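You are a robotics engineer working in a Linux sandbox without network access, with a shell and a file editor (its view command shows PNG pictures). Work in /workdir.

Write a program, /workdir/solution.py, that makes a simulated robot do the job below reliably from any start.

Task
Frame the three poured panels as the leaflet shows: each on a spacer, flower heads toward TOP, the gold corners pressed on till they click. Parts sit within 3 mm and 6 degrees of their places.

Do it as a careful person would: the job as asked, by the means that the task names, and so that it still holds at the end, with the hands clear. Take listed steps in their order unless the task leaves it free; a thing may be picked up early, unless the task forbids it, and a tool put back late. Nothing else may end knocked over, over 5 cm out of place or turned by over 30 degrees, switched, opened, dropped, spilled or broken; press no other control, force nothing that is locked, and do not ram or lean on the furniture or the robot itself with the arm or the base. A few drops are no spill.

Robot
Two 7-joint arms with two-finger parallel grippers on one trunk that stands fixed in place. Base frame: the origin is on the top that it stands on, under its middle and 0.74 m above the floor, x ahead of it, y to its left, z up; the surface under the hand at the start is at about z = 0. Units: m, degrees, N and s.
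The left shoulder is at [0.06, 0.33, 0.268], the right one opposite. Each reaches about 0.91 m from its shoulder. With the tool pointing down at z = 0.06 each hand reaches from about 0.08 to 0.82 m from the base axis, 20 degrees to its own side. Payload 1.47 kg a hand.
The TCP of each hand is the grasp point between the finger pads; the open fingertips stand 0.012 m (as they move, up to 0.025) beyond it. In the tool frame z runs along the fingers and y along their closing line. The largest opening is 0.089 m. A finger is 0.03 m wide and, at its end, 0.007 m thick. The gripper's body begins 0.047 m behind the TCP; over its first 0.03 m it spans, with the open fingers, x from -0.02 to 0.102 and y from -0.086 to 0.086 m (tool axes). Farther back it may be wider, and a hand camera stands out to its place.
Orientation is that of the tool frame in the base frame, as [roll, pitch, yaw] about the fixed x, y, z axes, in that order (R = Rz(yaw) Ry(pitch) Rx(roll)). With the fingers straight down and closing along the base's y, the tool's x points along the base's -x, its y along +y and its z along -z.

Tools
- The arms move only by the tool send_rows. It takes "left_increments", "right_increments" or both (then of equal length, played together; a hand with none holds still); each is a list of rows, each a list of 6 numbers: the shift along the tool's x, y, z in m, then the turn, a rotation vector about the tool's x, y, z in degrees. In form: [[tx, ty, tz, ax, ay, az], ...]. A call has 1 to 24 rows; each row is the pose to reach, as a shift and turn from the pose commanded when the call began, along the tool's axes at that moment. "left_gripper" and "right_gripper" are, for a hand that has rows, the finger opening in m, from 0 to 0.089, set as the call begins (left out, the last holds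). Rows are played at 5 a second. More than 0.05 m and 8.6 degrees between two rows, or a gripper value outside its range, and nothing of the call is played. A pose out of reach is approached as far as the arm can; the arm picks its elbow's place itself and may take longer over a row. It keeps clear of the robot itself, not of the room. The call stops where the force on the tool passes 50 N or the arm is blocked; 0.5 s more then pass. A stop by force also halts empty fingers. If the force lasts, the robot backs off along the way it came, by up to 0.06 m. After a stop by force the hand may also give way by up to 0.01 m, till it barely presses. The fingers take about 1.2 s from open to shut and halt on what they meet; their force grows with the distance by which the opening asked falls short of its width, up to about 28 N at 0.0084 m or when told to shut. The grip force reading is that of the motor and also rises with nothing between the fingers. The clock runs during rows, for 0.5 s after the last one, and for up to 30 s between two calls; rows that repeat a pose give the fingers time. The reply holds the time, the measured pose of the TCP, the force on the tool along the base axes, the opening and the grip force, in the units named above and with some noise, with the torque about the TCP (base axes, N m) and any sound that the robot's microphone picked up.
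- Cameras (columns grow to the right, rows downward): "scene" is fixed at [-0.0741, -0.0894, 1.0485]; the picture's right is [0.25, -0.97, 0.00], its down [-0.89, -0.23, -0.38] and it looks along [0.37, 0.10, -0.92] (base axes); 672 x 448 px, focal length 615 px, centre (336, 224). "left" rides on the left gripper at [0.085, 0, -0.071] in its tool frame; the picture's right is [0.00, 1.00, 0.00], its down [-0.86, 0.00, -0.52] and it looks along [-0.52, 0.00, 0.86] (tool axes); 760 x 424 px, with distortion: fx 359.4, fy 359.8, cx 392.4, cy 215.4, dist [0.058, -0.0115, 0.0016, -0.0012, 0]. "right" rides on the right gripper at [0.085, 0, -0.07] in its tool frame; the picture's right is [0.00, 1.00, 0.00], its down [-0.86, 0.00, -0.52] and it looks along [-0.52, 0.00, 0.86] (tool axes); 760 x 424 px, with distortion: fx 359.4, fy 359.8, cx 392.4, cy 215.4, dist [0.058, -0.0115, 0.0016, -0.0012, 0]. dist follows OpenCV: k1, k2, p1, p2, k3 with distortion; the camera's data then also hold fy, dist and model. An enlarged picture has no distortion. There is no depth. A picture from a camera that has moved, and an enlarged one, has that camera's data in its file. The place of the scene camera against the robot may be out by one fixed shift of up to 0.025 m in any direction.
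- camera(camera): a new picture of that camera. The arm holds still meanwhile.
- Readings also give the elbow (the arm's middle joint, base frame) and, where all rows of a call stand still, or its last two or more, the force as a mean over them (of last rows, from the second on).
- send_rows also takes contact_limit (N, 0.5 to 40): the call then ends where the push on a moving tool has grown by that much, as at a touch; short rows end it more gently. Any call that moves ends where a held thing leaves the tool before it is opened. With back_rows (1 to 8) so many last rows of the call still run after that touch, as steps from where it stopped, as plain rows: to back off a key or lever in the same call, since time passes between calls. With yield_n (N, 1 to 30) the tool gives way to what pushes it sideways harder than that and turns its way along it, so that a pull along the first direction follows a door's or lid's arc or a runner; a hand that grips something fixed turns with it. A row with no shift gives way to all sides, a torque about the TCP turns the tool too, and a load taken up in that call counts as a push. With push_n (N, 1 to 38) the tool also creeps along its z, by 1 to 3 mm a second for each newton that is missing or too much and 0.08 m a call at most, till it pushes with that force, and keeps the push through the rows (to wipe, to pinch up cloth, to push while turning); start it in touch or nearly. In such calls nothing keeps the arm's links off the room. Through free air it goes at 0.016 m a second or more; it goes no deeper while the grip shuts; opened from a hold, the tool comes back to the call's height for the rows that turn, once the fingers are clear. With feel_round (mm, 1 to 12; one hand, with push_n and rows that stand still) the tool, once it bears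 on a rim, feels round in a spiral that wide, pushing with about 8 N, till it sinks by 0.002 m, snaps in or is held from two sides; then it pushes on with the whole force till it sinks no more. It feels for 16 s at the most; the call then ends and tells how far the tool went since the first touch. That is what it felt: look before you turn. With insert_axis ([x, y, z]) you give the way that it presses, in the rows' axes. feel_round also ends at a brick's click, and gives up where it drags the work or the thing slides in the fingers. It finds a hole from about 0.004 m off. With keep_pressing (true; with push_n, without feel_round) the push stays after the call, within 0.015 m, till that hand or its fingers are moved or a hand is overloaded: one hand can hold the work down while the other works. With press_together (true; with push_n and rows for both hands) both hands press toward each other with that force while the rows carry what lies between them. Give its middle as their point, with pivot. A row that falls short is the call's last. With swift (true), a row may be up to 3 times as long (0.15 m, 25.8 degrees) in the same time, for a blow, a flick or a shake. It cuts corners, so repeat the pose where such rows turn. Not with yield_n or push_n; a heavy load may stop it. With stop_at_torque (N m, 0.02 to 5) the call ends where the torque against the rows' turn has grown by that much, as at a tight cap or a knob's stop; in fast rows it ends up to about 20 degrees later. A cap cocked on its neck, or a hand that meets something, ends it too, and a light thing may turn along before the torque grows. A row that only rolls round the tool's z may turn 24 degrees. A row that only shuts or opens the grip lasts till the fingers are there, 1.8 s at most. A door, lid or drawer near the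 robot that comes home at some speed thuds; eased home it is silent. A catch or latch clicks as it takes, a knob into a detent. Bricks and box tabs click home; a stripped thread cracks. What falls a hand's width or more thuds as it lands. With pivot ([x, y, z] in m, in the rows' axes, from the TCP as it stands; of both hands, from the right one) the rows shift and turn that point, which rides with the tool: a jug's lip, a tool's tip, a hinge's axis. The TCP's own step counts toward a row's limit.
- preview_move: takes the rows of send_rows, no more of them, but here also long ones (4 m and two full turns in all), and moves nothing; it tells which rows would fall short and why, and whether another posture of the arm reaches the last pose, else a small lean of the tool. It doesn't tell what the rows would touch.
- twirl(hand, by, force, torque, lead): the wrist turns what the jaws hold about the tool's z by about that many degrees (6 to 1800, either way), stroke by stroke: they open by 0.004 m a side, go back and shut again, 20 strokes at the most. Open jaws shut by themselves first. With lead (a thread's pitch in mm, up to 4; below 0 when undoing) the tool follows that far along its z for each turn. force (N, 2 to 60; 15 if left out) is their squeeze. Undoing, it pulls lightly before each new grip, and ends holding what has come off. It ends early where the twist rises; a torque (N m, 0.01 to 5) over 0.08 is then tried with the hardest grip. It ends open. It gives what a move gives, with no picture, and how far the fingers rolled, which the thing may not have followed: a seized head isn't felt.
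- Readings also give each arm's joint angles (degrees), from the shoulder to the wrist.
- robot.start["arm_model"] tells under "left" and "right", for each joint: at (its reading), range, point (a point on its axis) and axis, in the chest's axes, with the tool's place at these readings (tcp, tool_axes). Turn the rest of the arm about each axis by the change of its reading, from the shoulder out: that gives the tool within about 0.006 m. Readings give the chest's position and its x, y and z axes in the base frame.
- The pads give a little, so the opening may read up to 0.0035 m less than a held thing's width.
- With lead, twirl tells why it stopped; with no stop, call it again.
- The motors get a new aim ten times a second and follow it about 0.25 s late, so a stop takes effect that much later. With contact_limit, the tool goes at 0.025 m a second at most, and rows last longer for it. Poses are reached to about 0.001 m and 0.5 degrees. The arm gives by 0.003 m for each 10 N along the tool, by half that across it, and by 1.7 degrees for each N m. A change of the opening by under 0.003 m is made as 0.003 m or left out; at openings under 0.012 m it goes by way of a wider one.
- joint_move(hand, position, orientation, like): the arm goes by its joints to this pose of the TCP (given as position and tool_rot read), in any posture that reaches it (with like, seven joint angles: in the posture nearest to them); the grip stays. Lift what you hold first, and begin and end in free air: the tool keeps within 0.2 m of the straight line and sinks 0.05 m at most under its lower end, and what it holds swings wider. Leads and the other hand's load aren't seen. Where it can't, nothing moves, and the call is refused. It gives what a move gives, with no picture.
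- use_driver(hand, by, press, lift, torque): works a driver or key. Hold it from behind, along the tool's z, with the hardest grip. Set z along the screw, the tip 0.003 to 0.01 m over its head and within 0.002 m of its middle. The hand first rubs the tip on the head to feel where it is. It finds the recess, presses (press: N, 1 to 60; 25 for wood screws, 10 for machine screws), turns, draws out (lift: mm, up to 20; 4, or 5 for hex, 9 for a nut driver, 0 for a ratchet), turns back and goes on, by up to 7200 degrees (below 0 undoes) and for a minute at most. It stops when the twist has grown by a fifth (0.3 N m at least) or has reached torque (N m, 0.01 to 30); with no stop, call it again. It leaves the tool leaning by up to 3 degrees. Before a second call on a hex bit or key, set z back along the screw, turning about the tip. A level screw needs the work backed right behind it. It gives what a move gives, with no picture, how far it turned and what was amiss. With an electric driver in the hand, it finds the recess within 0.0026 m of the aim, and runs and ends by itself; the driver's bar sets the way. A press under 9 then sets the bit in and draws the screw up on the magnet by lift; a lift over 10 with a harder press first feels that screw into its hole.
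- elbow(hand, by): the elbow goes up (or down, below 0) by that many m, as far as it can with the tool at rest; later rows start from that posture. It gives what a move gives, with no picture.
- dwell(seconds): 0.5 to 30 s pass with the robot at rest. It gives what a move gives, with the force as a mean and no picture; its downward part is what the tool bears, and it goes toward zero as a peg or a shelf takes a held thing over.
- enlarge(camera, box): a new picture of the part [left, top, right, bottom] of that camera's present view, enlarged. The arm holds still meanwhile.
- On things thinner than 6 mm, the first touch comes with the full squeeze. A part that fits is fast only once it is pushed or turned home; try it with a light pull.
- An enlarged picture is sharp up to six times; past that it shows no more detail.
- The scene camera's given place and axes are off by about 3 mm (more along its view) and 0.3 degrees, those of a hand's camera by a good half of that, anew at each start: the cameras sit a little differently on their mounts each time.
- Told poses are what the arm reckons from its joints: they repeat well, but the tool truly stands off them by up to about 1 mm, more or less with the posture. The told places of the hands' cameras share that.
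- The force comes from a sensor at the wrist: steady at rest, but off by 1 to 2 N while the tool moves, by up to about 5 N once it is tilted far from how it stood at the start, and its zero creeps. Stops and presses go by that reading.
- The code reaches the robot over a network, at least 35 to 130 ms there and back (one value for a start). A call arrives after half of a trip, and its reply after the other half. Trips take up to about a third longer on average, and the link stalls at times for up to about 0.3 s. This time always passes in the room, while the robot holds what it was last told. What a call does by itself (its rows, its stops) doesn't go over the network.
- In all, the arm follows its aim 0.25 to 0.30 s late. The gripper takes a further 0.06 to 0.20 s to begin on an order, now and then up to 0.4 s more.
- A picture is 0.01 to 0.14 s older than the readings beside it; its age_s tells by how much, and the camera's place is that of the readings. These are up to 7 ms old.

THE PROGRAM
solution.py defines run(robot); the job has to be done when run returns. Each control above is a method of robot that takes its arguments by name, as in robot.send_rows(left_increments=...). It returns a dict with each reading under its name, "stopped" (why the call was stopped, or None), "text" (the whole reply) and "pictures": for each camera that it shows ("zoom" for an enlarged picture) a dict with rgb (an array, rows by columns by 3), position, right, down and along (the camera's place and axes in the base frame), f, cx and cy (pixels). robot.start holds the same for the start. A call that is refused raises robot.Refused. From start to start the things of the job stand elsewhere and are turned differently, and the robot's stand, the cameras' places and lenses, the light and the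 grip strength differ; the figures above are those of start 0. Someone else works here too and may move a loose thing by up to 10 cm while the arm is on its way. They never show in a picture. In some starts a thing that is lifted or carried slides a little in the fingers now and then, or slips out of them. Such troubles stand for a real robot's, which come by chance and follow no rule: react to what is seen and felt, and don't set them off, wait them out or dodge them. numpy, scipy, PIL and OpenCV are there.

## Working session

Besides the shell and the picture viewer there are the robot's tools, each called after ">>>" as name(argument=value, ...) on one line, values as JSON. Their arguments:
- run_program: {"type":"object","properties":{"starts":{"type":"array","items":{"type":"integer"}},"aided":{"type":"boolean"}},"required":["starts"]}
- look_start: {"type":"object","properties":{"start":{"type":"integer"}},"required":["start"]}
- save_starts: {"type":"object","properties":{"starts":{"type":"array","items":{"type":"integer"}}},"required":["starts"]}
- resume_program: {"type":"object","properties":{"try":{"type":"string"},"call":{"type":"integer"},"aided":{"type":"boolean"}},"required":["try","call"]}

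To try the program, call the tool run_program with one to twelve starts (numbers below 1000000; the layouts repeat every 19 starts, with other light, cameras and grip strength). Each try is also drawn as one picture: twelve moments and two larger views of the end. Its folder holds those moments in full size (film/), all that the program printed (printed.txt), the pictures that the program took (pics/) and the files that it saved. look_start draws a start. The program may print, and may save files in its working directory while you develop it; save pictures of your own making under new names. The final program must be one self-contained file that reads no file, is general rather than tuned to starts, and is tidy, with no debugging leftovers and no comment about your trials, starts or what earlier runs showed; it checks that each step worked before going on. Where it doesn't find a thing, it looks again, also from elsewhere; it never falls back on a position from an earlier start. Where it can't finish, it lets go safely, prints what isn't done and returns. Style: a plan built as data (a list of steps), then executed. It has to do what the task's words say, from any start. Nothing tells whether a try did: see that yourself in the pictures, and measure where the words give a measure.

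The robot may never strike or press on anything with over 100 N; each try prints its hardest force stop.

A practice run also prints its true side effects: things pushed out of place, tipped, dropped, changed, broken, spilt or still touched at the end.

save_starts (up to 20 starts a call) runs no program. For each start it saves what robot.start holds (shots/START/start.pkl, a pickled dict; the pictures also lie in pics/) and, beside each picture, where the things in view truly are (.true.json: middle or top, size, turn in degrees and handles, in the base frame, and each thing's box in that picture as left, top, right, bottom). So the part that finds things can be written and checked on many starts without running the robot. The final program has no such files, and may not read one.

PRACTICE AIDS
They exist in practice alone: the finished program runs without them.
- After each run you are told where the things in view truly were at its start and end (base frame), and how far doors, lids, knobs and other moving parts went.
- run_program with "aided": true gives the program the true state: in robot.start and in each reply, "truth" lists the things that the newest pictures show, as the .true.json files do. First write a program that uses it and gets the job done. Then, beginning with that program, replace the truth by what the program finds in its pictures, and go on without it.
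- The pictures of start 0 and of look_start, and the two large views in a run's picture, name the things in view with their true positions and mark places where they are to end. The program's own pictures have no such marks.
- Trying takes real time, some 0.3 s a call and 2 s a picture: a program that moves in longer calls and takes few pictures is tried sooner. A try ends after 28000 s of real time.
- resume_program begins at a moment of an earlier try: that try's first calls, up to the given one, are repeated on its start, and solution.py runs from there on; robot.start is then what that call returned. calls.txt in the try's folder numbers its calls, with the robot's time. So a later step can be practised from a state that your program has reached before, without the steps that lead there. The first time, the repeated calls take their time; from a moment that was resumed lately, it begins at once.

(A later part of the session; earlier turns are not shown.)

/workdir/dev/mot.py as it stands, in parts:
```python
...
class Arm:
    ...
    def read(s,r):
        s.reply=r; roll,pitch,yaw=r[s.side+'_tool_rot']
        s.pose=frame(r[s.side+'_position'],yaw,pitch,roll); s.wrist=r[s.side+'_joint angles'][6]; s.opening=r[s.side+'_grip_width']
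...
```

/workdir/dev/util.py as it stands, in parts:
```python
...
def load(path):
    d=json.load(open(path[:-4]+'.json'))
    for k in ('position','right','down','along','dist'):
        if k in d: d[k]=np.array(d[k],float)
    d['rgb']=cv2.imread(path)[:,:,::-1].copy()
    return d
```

View /workdir/view/a.png

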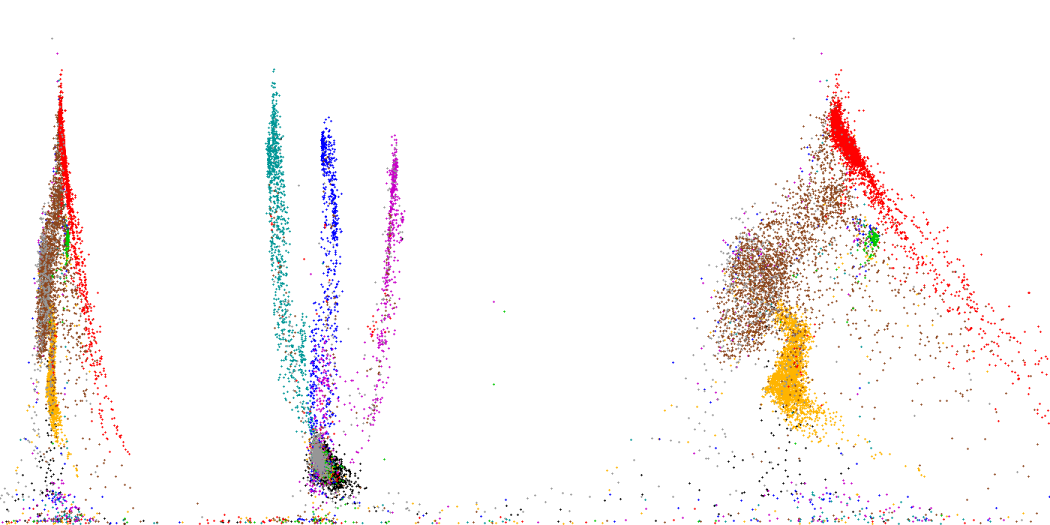

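```bash
cd /workdir; mkdir -p src; cat > src/10_head.py <<'EOF'
"""Frames the triptych as its leaflet shows.

Lengths are in metres and angles in degrees. A pose is a 4x4 matrix. A stance is
the tool's [x, y, z, heading, lean]: at heading 0 the hand camera is on the robot's
side of the fingers, and a positive lean raises it.
"""
from dataclasses import dataclass
from itertools import product

import cv2
import numpy as np
from scipy.optimize import least_squares
from scipy.spatial.transform import Rotation


# ------------------------------------------------------------------ the kit

@dataclass(frozen=True)
class Kind:
    """A kind of part. Its own frame has x along it and the origin amid its underside."""
    name: str
    size: tuple
    tint: str        # the colour map that shows it
    seat: float      # height of its underside when it is home
    entry: float     # height of its underside when it meets what guides it
    bite: float      # how far the fingertips reach down its sides
    hold: float = 0  # how far from its middle it is taken, so that the camera sees an end


BOARD_SIZE = (0.274, 0.216, 0.012)
PEG_TOP, PEG_RADIUS = 0.023, 0.003
EDGE_X, EDGE_Y, PITCH = 0.1235, 0.095, 0.071
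TOP_MARK = (0, 0.075)
SIGNS = list(product((-1, 1), repeat=2))
PEGS = np.array([(i * x, j * y) for i, j in SIGNS for x, y in
                 ((EDGE_X, EDGE_Y), (0.080, EDGE_Y), (EDGE_X, 0.055), (PITCH, 0.040))]
                + [(0, -0.040), (0, 0.040)])

SPACER = Kind("spacer", (0.112, 0.034, 0.014), "wood", 0.012, PEG_TOP, 0.010)
BLUE, TEAL, PURPLE = PANELS = [
    Kind(f"{tint} panel", (0.140, 0.055, 0.016), tint, 0.018, 0.026, 0.011)
    for tint in ("blue", "teal", "purple")]
CORNER = Kind("corner", (0.024, 0.024, 0.031), "gold", 0.012, PEG_TOP, 0.016)
LONG = Kind("long moulding", (0.222, 0.018, 0.024), "wood", 0.012, 0.043, 0.014, 0.040)
SHORT = Kind("short moulding", (0.165, 0.018, 0.024), "wood", 0.012, 0.043, 0.014, 0.014)


@dataclass(frozen=True)
class Step:
    """One part and its place on the board, whose y points to TOP."""
    kind: Kind
    x: float
    y: float
    yaw: float


PLAN = (
    [Step(SPACER, x, 0, 90) for x in (-PITCH, 0, PITCH)]
    + [Step(BLUE, -PITCH, 0, 90), Step(TEAL, 0, 0, 90), Step(PURPLE, PITCH, 0, 90)]
    + [Step(CORNER, i * EDGE_X, j * EDGE_Y, 0) for i, j in SIGNS]
    + [Step(LONG, 0, y, 0) for y in (EDGE_Y, -EDGE_Y)]
    + [Step(SHORT, x, 0, 90) for x in (-EDGE_X, EDGE_X)]
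)


EOF
cat > src/20_geom.py <<'EOF'
# ----------------------------------------------------------------- geometry

FINGERS_DOWN = np.diag([-1.0, 1, -1, 1])
inv = np.linalg.inv
norm = np.linalg.norm


def frame(position=(0, 0, 0), yaw=0.0, pitch=0.0, roll=0.0):
    pose = np.eye(4)
    pose[:3, :3] = Rotation.from_euler("xyz", [roll, pitch, yaw], degrees=True).as_matrix()
    pose[:3, 3] = position
    return pose


def nudge(twist):
    """The pose for a shift and a rotation vector."""
    pose = np.eye(4)
    pose[:3, :3] = cv2.Rodrigues(np.radians(twist[3:]))[0]
    pose[:3, 3] = twist[:3]
    return pose


def twist_of(pose):
    return np.r_[pose[:3, 3], Rotation.from_matrix(pose[:3, :3]).as_rotvec(degrees=True)]


def apply(pose, points):
    return np.asarray(points, float) @ pose[:3, :3].T + pose[:3, 3]


def yaw_of(pose):
    return np.degrees(np.arctan2(-pose[0, 1], pose[1, 1]))


def wrap(angle, period=360):
    return (angle + period / 2) % period - period / 2


def tool_pose(stance):
    return frame(stance[:3], stance[3], stance[4]) @ FINGERS_DOWN


def stance_of(pose):
    level = pose @ FINGERS_DOWN
    return np.r_[pose[:3, 3], yaw_of(level), np.degrees(np.arctan2(-level[2, 0], level[2, 2]))]


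def box(*spans):
    return np.array(list(product(*spans)), float)


def block(size):
    """The corners of a box that stands on the origin."""
    return box((-size[0] / 2, size[0] / 2), (-size[1] / 2, size[1] / 2), (0, size[2]))


def peg(x, y):
    angles = np.linspace(0, 2 * np.pi, 16, endpoint=False)
    rings = ((PEG_RADIUS, BOARD_SIZE[2]), (PEG_RADIUS, PEG_TOP - 0.002), (0.002, PEG_TOP))
    return np.array([(x + r * np.cos(a), y + r * np.sin(a), z) for r, z in rings for a in angles])


def fingertip(opening):
    """How far the fingertips stand beyond the TCP; they swing on links."""
    return np.sqrt(0.055 ** 2 - (opening / 2 - 0.009) ** 2) - 0.030


def finger_spans(opening):
    """Pads, knuckles and links as boxes in the tool frame."""
    tip, spans = fingertip(opening), []
    for side in (-1, 1):
        for half, inner, outer, back, front in ((0.015, 0, 0.008, 0.018, 0),
                                                (0.015, 0, 0.014, 0.040, 0.018),
                                                (0.018, 0, 0.030, 0.060, 0.040),
                                                (0.020, 0, 0.042, 0.095, 0.060)):
            spans.append(((-half, half),
                          (side * (opening / 2 + inner), side * (opening / 2 + outer)),
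                          (tip - back, tip - front)))
    return spans


EOF
cat > src/30_view.py <<'EOF'
# ----------------------------------------------------------------- pictures

def ramp(value, low, high):
    return np.clip((value - low) / (high - low), 0, 1)


def table_colour(rgb):
    """The colour of the bright, nearly grey pixels."""
    pixels = rgb[::4, ::4].reshape(-1, 3).astype(float)
    light = pixels.mean(1)
    grey = pixels.min(1) > 0.72 * pixels.max(1)
    chosen = pixels[grey & (light >= np.percentile(light[grey], 70))]
    return np.median(chosen, 0)


def sample(image, uv):
    """Bilinear samples at pixel places given as rows by columns by 2."""
    uv = uv.astype(np.float32)
    return cv2.remap(image, uv[..., 0], uv[..., 1], cv2.INTER_LINEAR)


class View:
    """One hand camera picture with its colour maps and what hides parts of it."""

    def __init__(self, picture, told_mount, mount_fix, white, opening):
        self.told = camera_pose(picture)
        self.tool = self.told @ inv(told_mount)
        self.correct(mount_fix)
        self.focal = np.array([picture["f"], picture.get("fy", picture["f"])])
        self.centre = np.array([picture["cx"], picture["cy"]])
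        self.distortion = np.array(picture.get("dist", np.zeros(5)), float)
        self.rgb = (picture["rgb"] / (255 * white / white.mean())).astype(np.float32)
        self.tints = self.colour_maps(table_colour(picture["rgb"]).mean() / 255)
        self.free = np.ones(self.rgb.shape[:2], np.float32)
        self.free = self.without([apply(self.tool, box(*s)) for s in finger_spans(opening)], 9)

    def correct(self, mount_fix):
        self.camera = self.told @ mount_fix
        self.eye = self.camera[:3, 3]

    def colour_maps(self, level):
        smooth = cv2.GaussianBlur(self.rgb, (0, 0), 0.8)
        hue, saturation, value = cv2.split(cv2.cvtColor(smooth, cv2.COLOR_RGB2HSV))

        def band(low, high, soft):
            return ramp(hue, low - soft, low + soft) * ramp(hue, high + soft, high - soft)

        vivid = ramp(saturation, 0.22, 0.36)
        warm = band(12, 80, 6) * ramp(saturation, 0.08, 0.20)
        gold = warm * ramp(hue, 36.5, 40) * ramp(saturation + (hue - 42) * 0.014, 0.42, 0.54)
        bulk = cv2.morphologyEx(gold, cv2.MORPH_OPEN, np.ones((3, 3), np.uint8))
        dark = ramp(value / level, 0.62, 0.48) * ramp(saturation, 0.35, 0.22)
        return {"warm": warm, "gold": bulk, "wood": warm * (1 - 0.6 * bulk), "dark": dark,
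                "teal": band(165, 204, 4) * vivid, "blue": band(209, 243, 4) * vivid,
                "purple": band(247, 300, 4) * vivid, "light": value / np.float32(level),
                "white": ramp(value / level, 0.55, 0.8) * ramp(saturation, 0.13, 0.08)}

    def project(self, points):
        local = (points - self.eye) @ self.camera[:3, :3]
        flat = local[..., :2] / np.maximum(local[..., 2:], 0.01)
        x, y = flat[..., 0], flat[..., 1]
        k1, k2, p1, p2, k3 = self.distortion
        r2 = np.minimum(x * x + y * y, 2.5)
        gain = 1 + r2 * (k1 + r2 * (k2 + r2 * k3))
        bent = np.stack([x * gain + 2 * p1 * x * y + p2 * (r2 + 2 * x * x),
                         y * gain + 2 * p2 * x * y + p1 * (r2 + 2 * y * y)], -1)
        return self.centre + self.focal * bent

    def silhouette(self, solid):
        """The indices of a convex solid's corners along its outline."""
        local = (solid - self.eye) @ self.camera[:3, :3]
        flat = local[:, :2] / np.maximum(local[:, 2:], 0.01)
        return cv2.convexHull((flat * 1000).astype(np.float32), returnPoints=False).ravel()

    def without(self, solids, margin):
        """The mask of free pixels, less those that the solids cover."""
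        covered = np.zeros(self.free.shape, np.uint8)
        for solid in solids:
            ring = solid[self.silhouette(solid)]
            border = np.linspace(ring, np.roll(ring, -1, 0), 8, endpoint=False, axis=1)
            pixels = self.project(border.reshape(-1, 3)).clip(-5000, 5000)
            cv2.fillPoly(covered, [pixels.round().astype(np.int32)], 1)
        return self.free * (1 - cv2.dilate(covered, np.ones((margin, margin), np.uint8)))

    def mean(self, tint, points):
        """The mean of a colour map over those of the points that are in sight."""
        uv = self.project(points)[None]
        seen = sample(self.free, uv)
        return float((sample(self.tints[tint], uv) * seen).sum() / max(seen.sum(), 1))

    def sees(self, points):
        """The share of the points that are in sight."""
        return float(sample(self.free, self.project(points)[None]).mean())


def camera_pose(picture):
    pose = np.eye(4)
    axes = np.column_stack([picture["right"], picture["down"], picture["along"]])
    pose[:3, :3] = Rotation.from_matrix(axes).as_matrix()
    pose[:3, 3] = picture["position"]
    return pose


@dataclass
class Edges:
    """Points on a model's outline, and where the picture shows them."""
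    points: np.ndarray
    normals: np.ndarray
    pixels: np.ndarray
    weights: np.ndarray

    def errors(self, view, pose):
        return ((view.project(apply(pose, self.points)) - self.pixels) * self.normals).sum(1)


def outline(view, solid, pose, spacing):
    """Points along a convex solid's outline, with their outward normals in the picture."""
    ring = solid[view.silhouette(apply(pose, solid))]
    ends = np.roll(ring, -1, 0)
    lengths = norm(view.project(apply(pose, ends)) - view.project(apply(pose, ring)), axis=1)
    reach = np.r_[0, np.cumsum(np.minimum(lengths, 1500))]
    along = np.arange(spacing / 2, reach[-1], spacing)
    edge = np.searchsorted(reach, along, "right") - 1
    share = (along - reach[edge]) / (reach[edge + 1] - reach[edge])
    points = ring[edge] + (ends - ring)[edge] * share[:, None]
    here = view.project(apply(pose, points))
    tangents = view.project(apply(pose, points + (ends - ring)[edge] * 1e-3)) - here
    tangents /= norm(tangents, axis=1, keepdims=True) + 1e-12
    return points, tangents[:, ::-1] * (1, -1)


def find_edges(view, shapes, pose, reach, free):
    """Looks across each outline for where its colour ends.

    A shape is (convex solid, colour map, weight). The colour maps lead from afar;
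    within a reach of 3 pixels the sharpest change of colour settles the place.
    """
    found = []
    offsets = np.arange(-reach - 4, reach + 4.1, 0.5)
    middle = offsets[8:-8]
    for solid, tint, weight in shapes:
        points, normals = outline(view, solid, pose, 4)
        if not len(points):
            continue
        here = view.project(apply(pose, points))
        lines = here[:, None] + normals[:, None] * offsets[:, None]
        aside = normals[:, None, ::-1] * (1, -1)
        inside = cv2.blur(sample(view.tints[tint], lines), (7, 1))
        clear = cv2.erode(sample(free, lines), np.ones((1, 15), np.uint8))[:, 8:-8] > 0.99
        drop = (inside[:, 3:-13] - inside[:, 13:-3]) * clear
        score = drop
        if reach <= 3:
            colour = sum(sample(view.rgb, lines + k * aside) for k in (-1, 0, 1))
            score = norm(colour[:, 7:-9] - colour[:, 9:-7], axis=2) * (drop > 0.2)
        score = score * np.exp(-0.3 * (middle / reach) ** 2 * (reach > 3))
        rows, best = np.arange(len(points)), score.argmax(1).clip(1, len(middle) - 2)
        before, peak, after = (score[rows, best + k] for k in (-1, 0, 1))
        shift = 0.25 * (before - after) / np.minimum(before - 2 * peak + after, -1e-6)
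        seen = clear[:, len(middle) // 2]
        good = (drop[rows, best] > 0.25) & (peak >= np.maximum(before, after))
        place = here + normals * (middle[best] + shift.clip(-0.25, 0.25))[:, None]
        found.append([a[seen] for a in (points, normals, place, weight * good)])
    return Edges(*(np.concatenate(column) for column in zip(*found)))


@dataclass
class Fit:
    pose: np.ndarray
    edges: Edges
    count: int    # outline points that lie on an edge in the picture
    share: float  # their share of those in sight


def fit(view, shapes, pose, slack, reaches=(24, 14, 8, 5, 3, 3), hidden=()):
    """Lays a model's outline on the picture.

    slack tells how far it may well be off along and about its own axes.
    """
    free = view.without(hidden, 5) if len(hidden) else view.free
    slack = np.array(slack, float)
    loose = np.diag(slack)[:, slack > 0]
    guess = np.zeros(loose.shape[1])
    for reach in reaches:
        edges = find_edges(view, shapes, pose @ nudge(loose @ guess), reach, free)
        for _ in range(4):
            errors = edges.errors(view, pose @ nudge(loose @ guess))
            slopes = np.column_stack([
                (edges.errors(view, pose @ nudge(loose @ (guess + 0.01 * unit))) - errors) / 0.01
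                for unit in np.eye(len(guess))])
            weights = 0.5 * edges.weights / (1 + (errors / (0.25 * reach)) ** 2)
            weighted = slopes.T * weights
            guess -= np.linalg.solve(weighted @ slopes + np.eye(len(guess)),
                                     weighted @ errors + guess)
    pose = pose @ nudge(loose @ guess)
    count = int(((np.abs(edges.errors(view, pose)) < 1.5) & (edges.weights > 0)).sum())
    return Fit(pose, edges, count, count / max(len(edges.weights), 1))


EOF
cat > dev/lib.py <<'EOF'
import glob,pickle,sys,time
for f in sorted(glob.glob('/workdir/src/*.py')): exec(compile(open(f).read(),f,'exec'))
np.set_printoptions(precision=2,suppress=True,linewidth=170)
def logs(pat='runs/01[01]_*'):
    for d in sorted(glob.glob('/workdir/'+pat)):
        L=pickle.load(open(d+'/log.pkl','rb'))
        for h in('left','right'):
            E=[e for e in L if e['hand']==h]
            W=np.median([table_colour(e['pic']['rgb']) for e in E if e['tag']=='survey'],0)
            M=inv(E[-1]['pose'])@camera_pose(E[-1]['pic'])
            for e in E: e['view']=View(e['pic'],M,np.eye(4),W,e['opening'])
        T={}
        for e in L:
            for t in e['truth']:
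                if 'size' in t: T[(t['name'],round(t['centre'][0],2),round(t['centre'][1],2))]=t
        yield d.split('_')[-1],L,list(T.values())
def draw(view,fits,scale=1,mask=True):
    im=(np.clip(view.rgb,0,1)*255).astype(np.uint8)[:,:,::-1].copy()
    if mask:
        c,_=cv2.findContours((view.free<.5).astype(np.uint8),cv2.RETR_LIST,cv2.CHAIN_APPROX_NONE); cv2.drawContours(im,c,-1,(255,255,0),1)
    im=cv2.resize(im,None,fx=scale,fy=scale,interpolation=cv2.INTER_CUBIC)
    for f in fits:
        e=f.edges; er=e.errors(view,f.pose)
        for p,w,r in zip(view.project(apply(f.pose,e.points)),e.weights,er):
            cv2.circle(im,tuple(((p+.5)*scale-.5).round().astype(int)),1 if scale>1 else 0,(0,255,0) if w>0 and abs(r)<1.5 else (0,0,255),-1)
    return im
def sheet(ims,cols,scale=1,out='/workdir/view/a.png'):
    H=max(i.shape[0] for i in ims);W=max(i.shape[1] for i in ims)
    ims=[cv2.copyMakeBorder(i,0,H-i.shape[0],0,W-i.shape[1],0) for i in ims]
    while len(ims)%cols: ims.append(ims[0]*0)
    cv2.imwrite(out,cv2.resize(np.vstack([np.hstack(ims[i:i+cols]) for i in range(0,len(ims),cols)]),None,fx=scale,fy=scale,interpolation=cv2.INTER_AREA))
EOF
cat > dev/t2.py <<'EOF'
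exec(open('dev/lib.py').read())
ims=[];data=[]
shapes=[(block(BOARD_SIZE),'dark',0.25)]+[(peg(*p),'warm',1) for p in PEGS]
for s,L,T in logs():
    b=[t for t in T if 'board' in t['name']][0]; B=frame([*b['centre'][:2],0],b['yaw'])
    for h in('left','right'):
        V=[e['view'] for e in L if e['hand']==h and e['tag']=='board']
        if not V: continue
        t0=time.time()
        F=[fit(v,shapes,B,[.005,.005,.003,.3,.3,2],(10,6,3,3)) for v in V]
        def res(x):
            o=[]
            for v,f in zip(V,F):
                v.correct(nudge(x[:6])); o.append(f.edges.errors(v,B@nudge(np.r_[x[6:8],0,0,0,x[8]]))*np.sqrt(f.edges.weights))
            return np.concatenate(o+[x[:3]/.002,x[3:6]/.2])
        r=least_squares(res,np.zeros(9),loss='soft_l1',f_scale=.7,x_scale=[.001]*3+[.1]*3+[.001,.001,.1])
        res(r.x); B2=B@nudge(np.r_[r.x[6:8],0,0,0,r.x[8]])
        F=[fit(v,shapes,B2,[.005,.005,0,0,0,2],(3,3)) for v in V]
        print(s,h,r.x*([1000]*3+[1]*3+[1000,1000,1]),[round(f.share,2) for f in F],np.array([twist_of(inv(B2)@f.pose)[[0,1,5]]*[1000,1000,1] for f in F]).ravel(),round(time.time()-t0,1))
        for v,f in zip(V,F): data.append((v,f))
        if len(ims)<2: ims.append(draw(V[1],[F[1]],2))
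# geometry refinement
def res(x):
    o=[]
    for v,f in data:
        e=f.edges; P=e.points.copy(); ispeg=e.weights>.5
        near=np.argmin(norm(P[:,None,:2]-PEGS,axis=2),1); c=np.abs(PEGS[near]); sg=np.sign(PEGS[near])
        ispeg=norm(P[:,:2]-PEGS[near],axis=1)<.0035
        dx=np.select([c[:,0]>.1,c[:,0]>.075,c[:,0]>.05],[x[0],x[1],x[2]],0); dy=np.select([c[:,1]>.09,c[:,1]>.05],[x[3],x[4]],x[5])
        P[ispeg,:2]+=(np.c_[dx,dy]*sg)[ispeg]*1e-3
        P[~ispeg,:2]*=1+x[6:8]*1e-3/(np.array(BOARD_SIZE[:2])/2)
        er=Edges(P,e.normals,e.pixels,e.weights).errors(v,f.pose)+np.where(ispeg,x[8],x[9])
        o.append(er*np.sqrt(e.weights))
    return np.concatenate(o)
r=least_squares(res,np.zeros(10),loss='soft_l1',f_scale=.5,diff_step=None,x_scale=1); print(r.x, np.median(np.abs(r.fun[r.fun!=0])))
sheet(ims[:1],1)
EOF
python3 dev/t2.py
```

```text
start12 left [ 0.86  1.12 -3.57  0.18 -0.08 -0.01  0.66  0.77 -0.2 ] [0.96, 0.89, 0.93] [ 0.01 -0.08  0.   -0.17  0.1   0.03  0.09  0.07 -0.01] 0.2
start12 right [ 0.76 -0.39  2.65 -0.09 -0.03 -0.01  0.8   0.33  0.18] [0.92, 0.93, 0.95] [-0.    0.06  0.03  0.04  0.02 -0.03 -0.03  0.    0.  ] 0.2
start17 right [-0.69  0.16  0.42 -0.13 -0.05 -0.    0.08  1.1   0.11] [0.94, 0.95, 0.95] [ 1.01  0.6  -0.09  0.14 -0.7   0.07 -0.82  0.25  0.07] 0.2
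start0 left [ 0.44  1.9  -2.08 -0.02 -0.01  0.02  0.16  0.05 -0.  ] [0.97, 0.96, 0.96] [ 0.24  0.15  0.02  0.09 -0.18 -0.01 -0.24  0.06 -0.  ] 0.2
start0 right [-1.07  1.71 -1.82 -0.   -0.05  0.   -1.23 -1.63  0.31] [0.94, 0.95, 0.96] [ 0.09 -0.01 -0.05 -0.05 -0.02  0.01  0.06  0.06  0.03] 0.2
start14 left [ 1.09 -1.09 -2.78  0.01  0.02 -0.   -0.89  0.36 -0.33] [0.96, 0.95, 0.95] [ 0.06 -0.02 -0.03 -0.08  0.04  0.02  0.05  0.11  0.  ] 0.2
start14 right [-0.9   0.11 -0.53  0.19  0.09  0.02 -0.11  0.19 -0.22] [0.94, 0.94, 0.96] [-0.01  0.08  0.    0.06  0.03  0.   -0.03  0.01 -0.01] 0.1
start18 right [ 0.54 -0.73  4.64 -0.12 -0.09 -0.01  1.05 -0.83 -0.  ] [0.95, 0.95, 0.96] [ 0.11  0.04  0.01  0.03 -0.06  0.01 -0.07  0.03 -0.02] 0.2
start2 left [-2.04 -1.2   4.5  -0.04  0.09  0.01  0.03  0.64  0.27] [0.95, 0.94, 0.95] [ 0.03  0.07  0.01  0.02 -0.03 -0.01 -0.11  0.02  0.01] 0.2
start2 right [-0.53 -0.85 -2.39  0.04  0.09  0.03  0.74 -0.29  0.05] [0.95, 0.95, 0.96] [-0.07 -0.04 -0.04 -0.04  0.12  0.01  0.12  0.    0.02] 0.1
start22 left [ 0.12  0.88 -4.82 -0.03 -0.11  0.   -0.27  0.53 -0.08] [0.95, 0.97, 0.97] [-0.15  0.12 -0.02  0.23  0.06  0.01 -0.01 -0.14  0.  ] 0.2
start22 right [-0.32  0.19  0.52 -0.09 -0.1  -0.01 -0.09 -0.68 -0.05] [0.96, 0.97, 0.95] [ 0.17  0.03 -0.03 -0.03 -0.09  0.02 -0.06  0.09  0.02] 0.1
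start25 left [ 0.51  0.24 -3.3  -0.01 -0.06  0.01  0.57  0.68 -0.71] [0.94, 0.96, 0.96] [-0.24  0.02  0.05  0.14  0.12 -0.01  0.13 -0.16 -0.03] 0.2
start25 right [-0.38 -0.01  1.01 -0.16  0.14  0.05  0.22  0.14 -0.67] [0.97, 0.92, 0.95] [-0.05  0.13  0.05  0.25 -0.07 -0.02 -0.12 -0.12 -0.03] 0.2
start5 left [-1.51 -0.28 -3.23 -0.06 -0.11 -0.01 -0.78  0.41  0.5 ] [0.95, 0.95, 0.95] [-0.07  0.03  0.05  0.07  0.08 -0.03  0.03 -0.05 -0.02] 0.2
start5 right [ 0.01 -0.14 -1.34 -0.08  0.03  0.01  0.39  0.17  0.36] [0.98, 0.97, 0.95] [-0.1  -0.05  0.01 -0.03  0.09 -0.    0.1  -0.01  0.  ] 0.2
start9 left [-1.95 -1.33  2.57  0.05  0.11  0.02 -0.5   0.28  0.14] [0.96, 0.94, 0.94] [ 0.15 -0.01  0.   -0.12 -0.04  0.01 -0.03  0.16 -0.01] 0.1
start9 right [ 2.18  1.97  3.06  0.02  0.16  0.   -0.04  0.47  0.21] [0.93, 0.91, 0.95] [-0.01 -0.19  0.02 -0.23  0.15 -0.03  0.22  0.1  -0.  ] 0.2
[ 0.48  0.29 -0.06  0.4   0.22 -0.03 -0.02 -0.02 -0.19 -0.22] 0.08410788849959112
```

View /workdir/view/a.png

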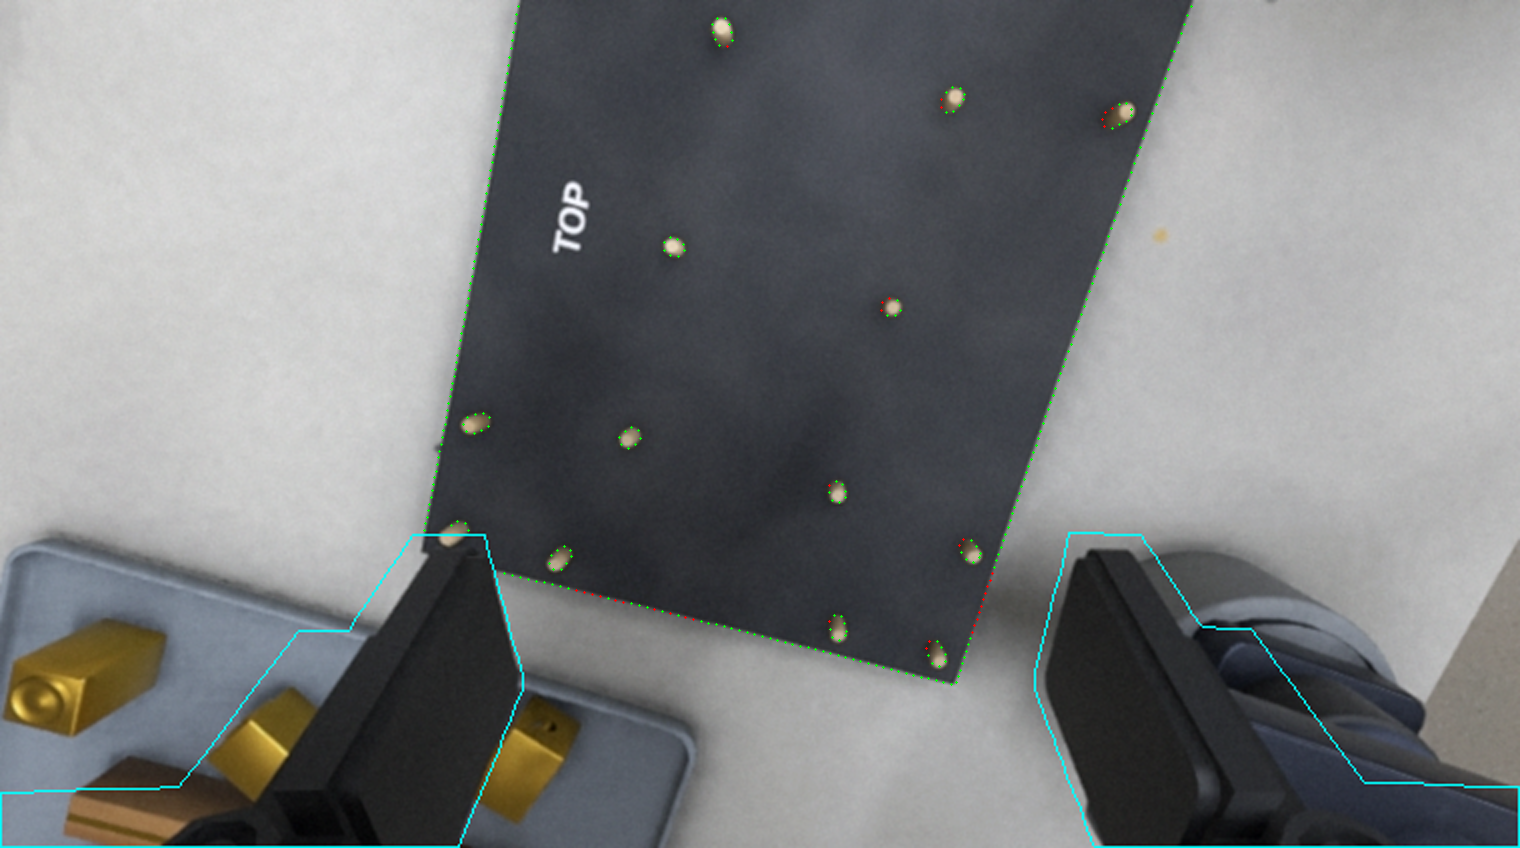

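```bash
cd /workdir; ls; ls src dev runs; cat src/10_head.py; cat src/20_geom.py
```

```text
dev
pics
runs
shots
solution.py
src
start0
view
dev:
base.py
col.py
lib.py
mont.py
mot.py
pegfit.py
t1.py
t2.py
util.py

runs:
002_start1
003_start8
004_start8
005_start8
006_start8
007_start15
008_start17
009_start12
009_start17
010_start12
010_start17
011_start0
011_start14
011_start18
011_start2
011_start22
011_start25
011_start5
011_start9

src:
10_head.py
20_geom.py
30_view.py
"""Frames the triptych as its leaflet shows.

Lengths are in metres and angles in degrees. A pose is a 4x4 matrix. A stance is
the tool's [x, y, z, heading, lean]: at heading 0 the hand camera is on the robot's
side of the fingers, and a positive lean raises it.
"""
from dataclasses import dataclass
from itertools import product

import cv2
import numpy as np
from scipy.optimize import least_squares
from scipy.spatial.transform import Rotation


# ------------------------------------------------------------------ the kit

@dataclass(frozen=True)
class Kind:
    """A kind of part. Its own frame has x along it and the origin amid its underside."""
    name: str
    size: tuple
    tint: str        # the colour map that shows it
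    seat: float      # height of its underside when it is home
    entry: float     # height of its underside when it meets what guides it
    bite: float      # how far the fingertips reach down its sides
    hold: float = 0  # how far from its middle it is taken, so that the camera sees an end


BOARD_SIZE = (0.274, 0.216, 0.012)
PEG_TOP, PEG_RADIUS = 0.023, 0.003
EDGE_X, EDGE_Y, PITCH = 0.1235, 0.095, 0.071
TOP_MARK = (0, 0.075)
SIGNS = list(product((-1, 1), repeat=2))
PEGS = np.array([(i * x, j * y) for i, j in SIGNS for x, y in
                 ((EDGE_X, EDGE_Y), (0.080, EDGE_Y), (EDGE_X, 0.055), (PITCH, 0.040))]
                + [(0, -0.040), (0, 0.040)])

SPACER = Kind("spacer", (0.112, 0.034, 0.014), "wood", 0.012, PEG_TOP, 0.010)
BLUE, TEAL, PURPLE = PANELS = [
    Kind(f"{tint} panel", (0.140, 0.055, 0.016), tint, 0.018, 0.026, 0.011)
    for tint in ("blue", "teal", "purple")]
CORNER = Kind("corner", (0.024, 0.024, 0.031), "gold", 0.012, PEG_TOP, 0.016)
LONG = Kind("long moulding", (0.222, 0.018, 0.024), "wood", 0.012, 0.043, 0.014, 0.040)
SHORT = Kind("short moulding", (0.165, 0.018, 0.024), "wood", 0.012, 0.043, 0.014, 0.014)


@dataclass(frozen=True)
class Step:
    """One part and its place on the board, whose y points to TOP."""
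    kind: Kind
    x: float
    y: float
    yaw: float


PLAN = (
    [Step(SPACER, x, 0, 90) for x in (-PITCH, 0, PITCH)]
    + [Step(BLUE, -PITCH, 0, 90), Step(TEAL, 0, 0, 90), Step(PURPLE, PITCH, 0, 90)]
    + [Step(CORNER, i * EDGE_X, j * EDGE_Y, 0) for i, j in SIGNS]
    + [Step(LONG, 0, y, 0) for y in (EDGE_Y, -EDGE_Y)]
    + [Step(SHORT, x, 0, 90) for x in (-EDGE_X, EDGE_X)]
)


# ----------------------------------------------------------------- geometry

FINGERS_DOWN = np.diag([-1.0, 1, -1, 1])
inv = np.linalg.inv
norm = np.linalg.norm


def frame(position=(0, 0, 0), yaw=0.0, pitch=0.0, roll=0.0):
    pose = np.eye(4)
    pose[:3, :3] = Rotation.from_euler("xyz", [roll, pitch, yaw], degrees=True).as_matrix()
    pose[:3, 3] = position
    return pose


def nudge(twist):
    """The pose for a shift and a rotation vector."""
    pose = np.eye(4)
    pose[:3, :3] = cv2.Rodrigues(np.radians(twist[3:]))[0]
    pose[:3, 3] = twist[:3]
    return pose


def twist_of(pose):
    return np.r_[pose[:3, 3], Rotation.from_matrix(pose[:3, :3]).as_rotvec(degrees=True)]


def apply(pose, points):
    return np.asarray(points, float) @ pose[:3, :3].T + pose[:3, 3]


def yaw_of(pose):
    return np.degrees(np.arctan2(-pose[0, 1], pose[1, 1]))


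def wrap(angle, period=360):
    return (angle + period / 2) % period - period / 2


def tool_pose(stance):
    return frame(stance[:3], stance[3], stance[4]) @ FINGERS_DOWN


def stance_of(pose):
    level = pose @ FINGERS_DOWN
    return np.r_[pose[:3, 3], yaw_of(level), np.degrees(np.arctan2(-level[2, 0], level[2, 2]))]


def box(*spans):
    return np.array(list(product(*spans)), float)


def block(size):
    """The corners of a box that stands on the origin."""
    return box((-size[0] / 2, size[0] / 2), (-size[1] / 2, size[1] / 2), (0, size[2]))


def peg(x, y):
    angles = np.linspace(0, 2 * np.pi, 16, endpoint=False)
    rings = ((PEG_RADIUS, BOARD_SIZE[2]), (PEG_RADIUS, PEG_TOP - 0.002), (0.002, PEG_TOP))
    return np.array([(x + r * np.cos(a), y + r * np.sin(a), z) for r, z in rings for a in angles])


def fingertip(opening):
    """How far the fingertips stand beyond the TCP; they swing on links."""
    return np.sqrt(0.055 ** 2 - (opening / 2 - 0.009) ** 2) - 0.030


def finger_spans(opening):
    """Pads, knuckles and links as boxes in the tool frame."""
    tip, spans = fingertip(opening), []
    for side in (-1, 1):
        for half, inner, outer, back, front in ((0.015, 0, 0.008, 0.018, 0),
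                                                (0.015, 0, 0.014, 0.040, 0.018),
                                                (0.018, 0, 0.030, 0.060, 0.040),
                                                (0.020, 0, 0.042, 0.095, 0.060)):
            spans.append(((-half, half),
                          (side * (opening / 2 + inner), side * (opening / 2 + outer)),
                          (tip - back, tip - front)))
    return spans
```

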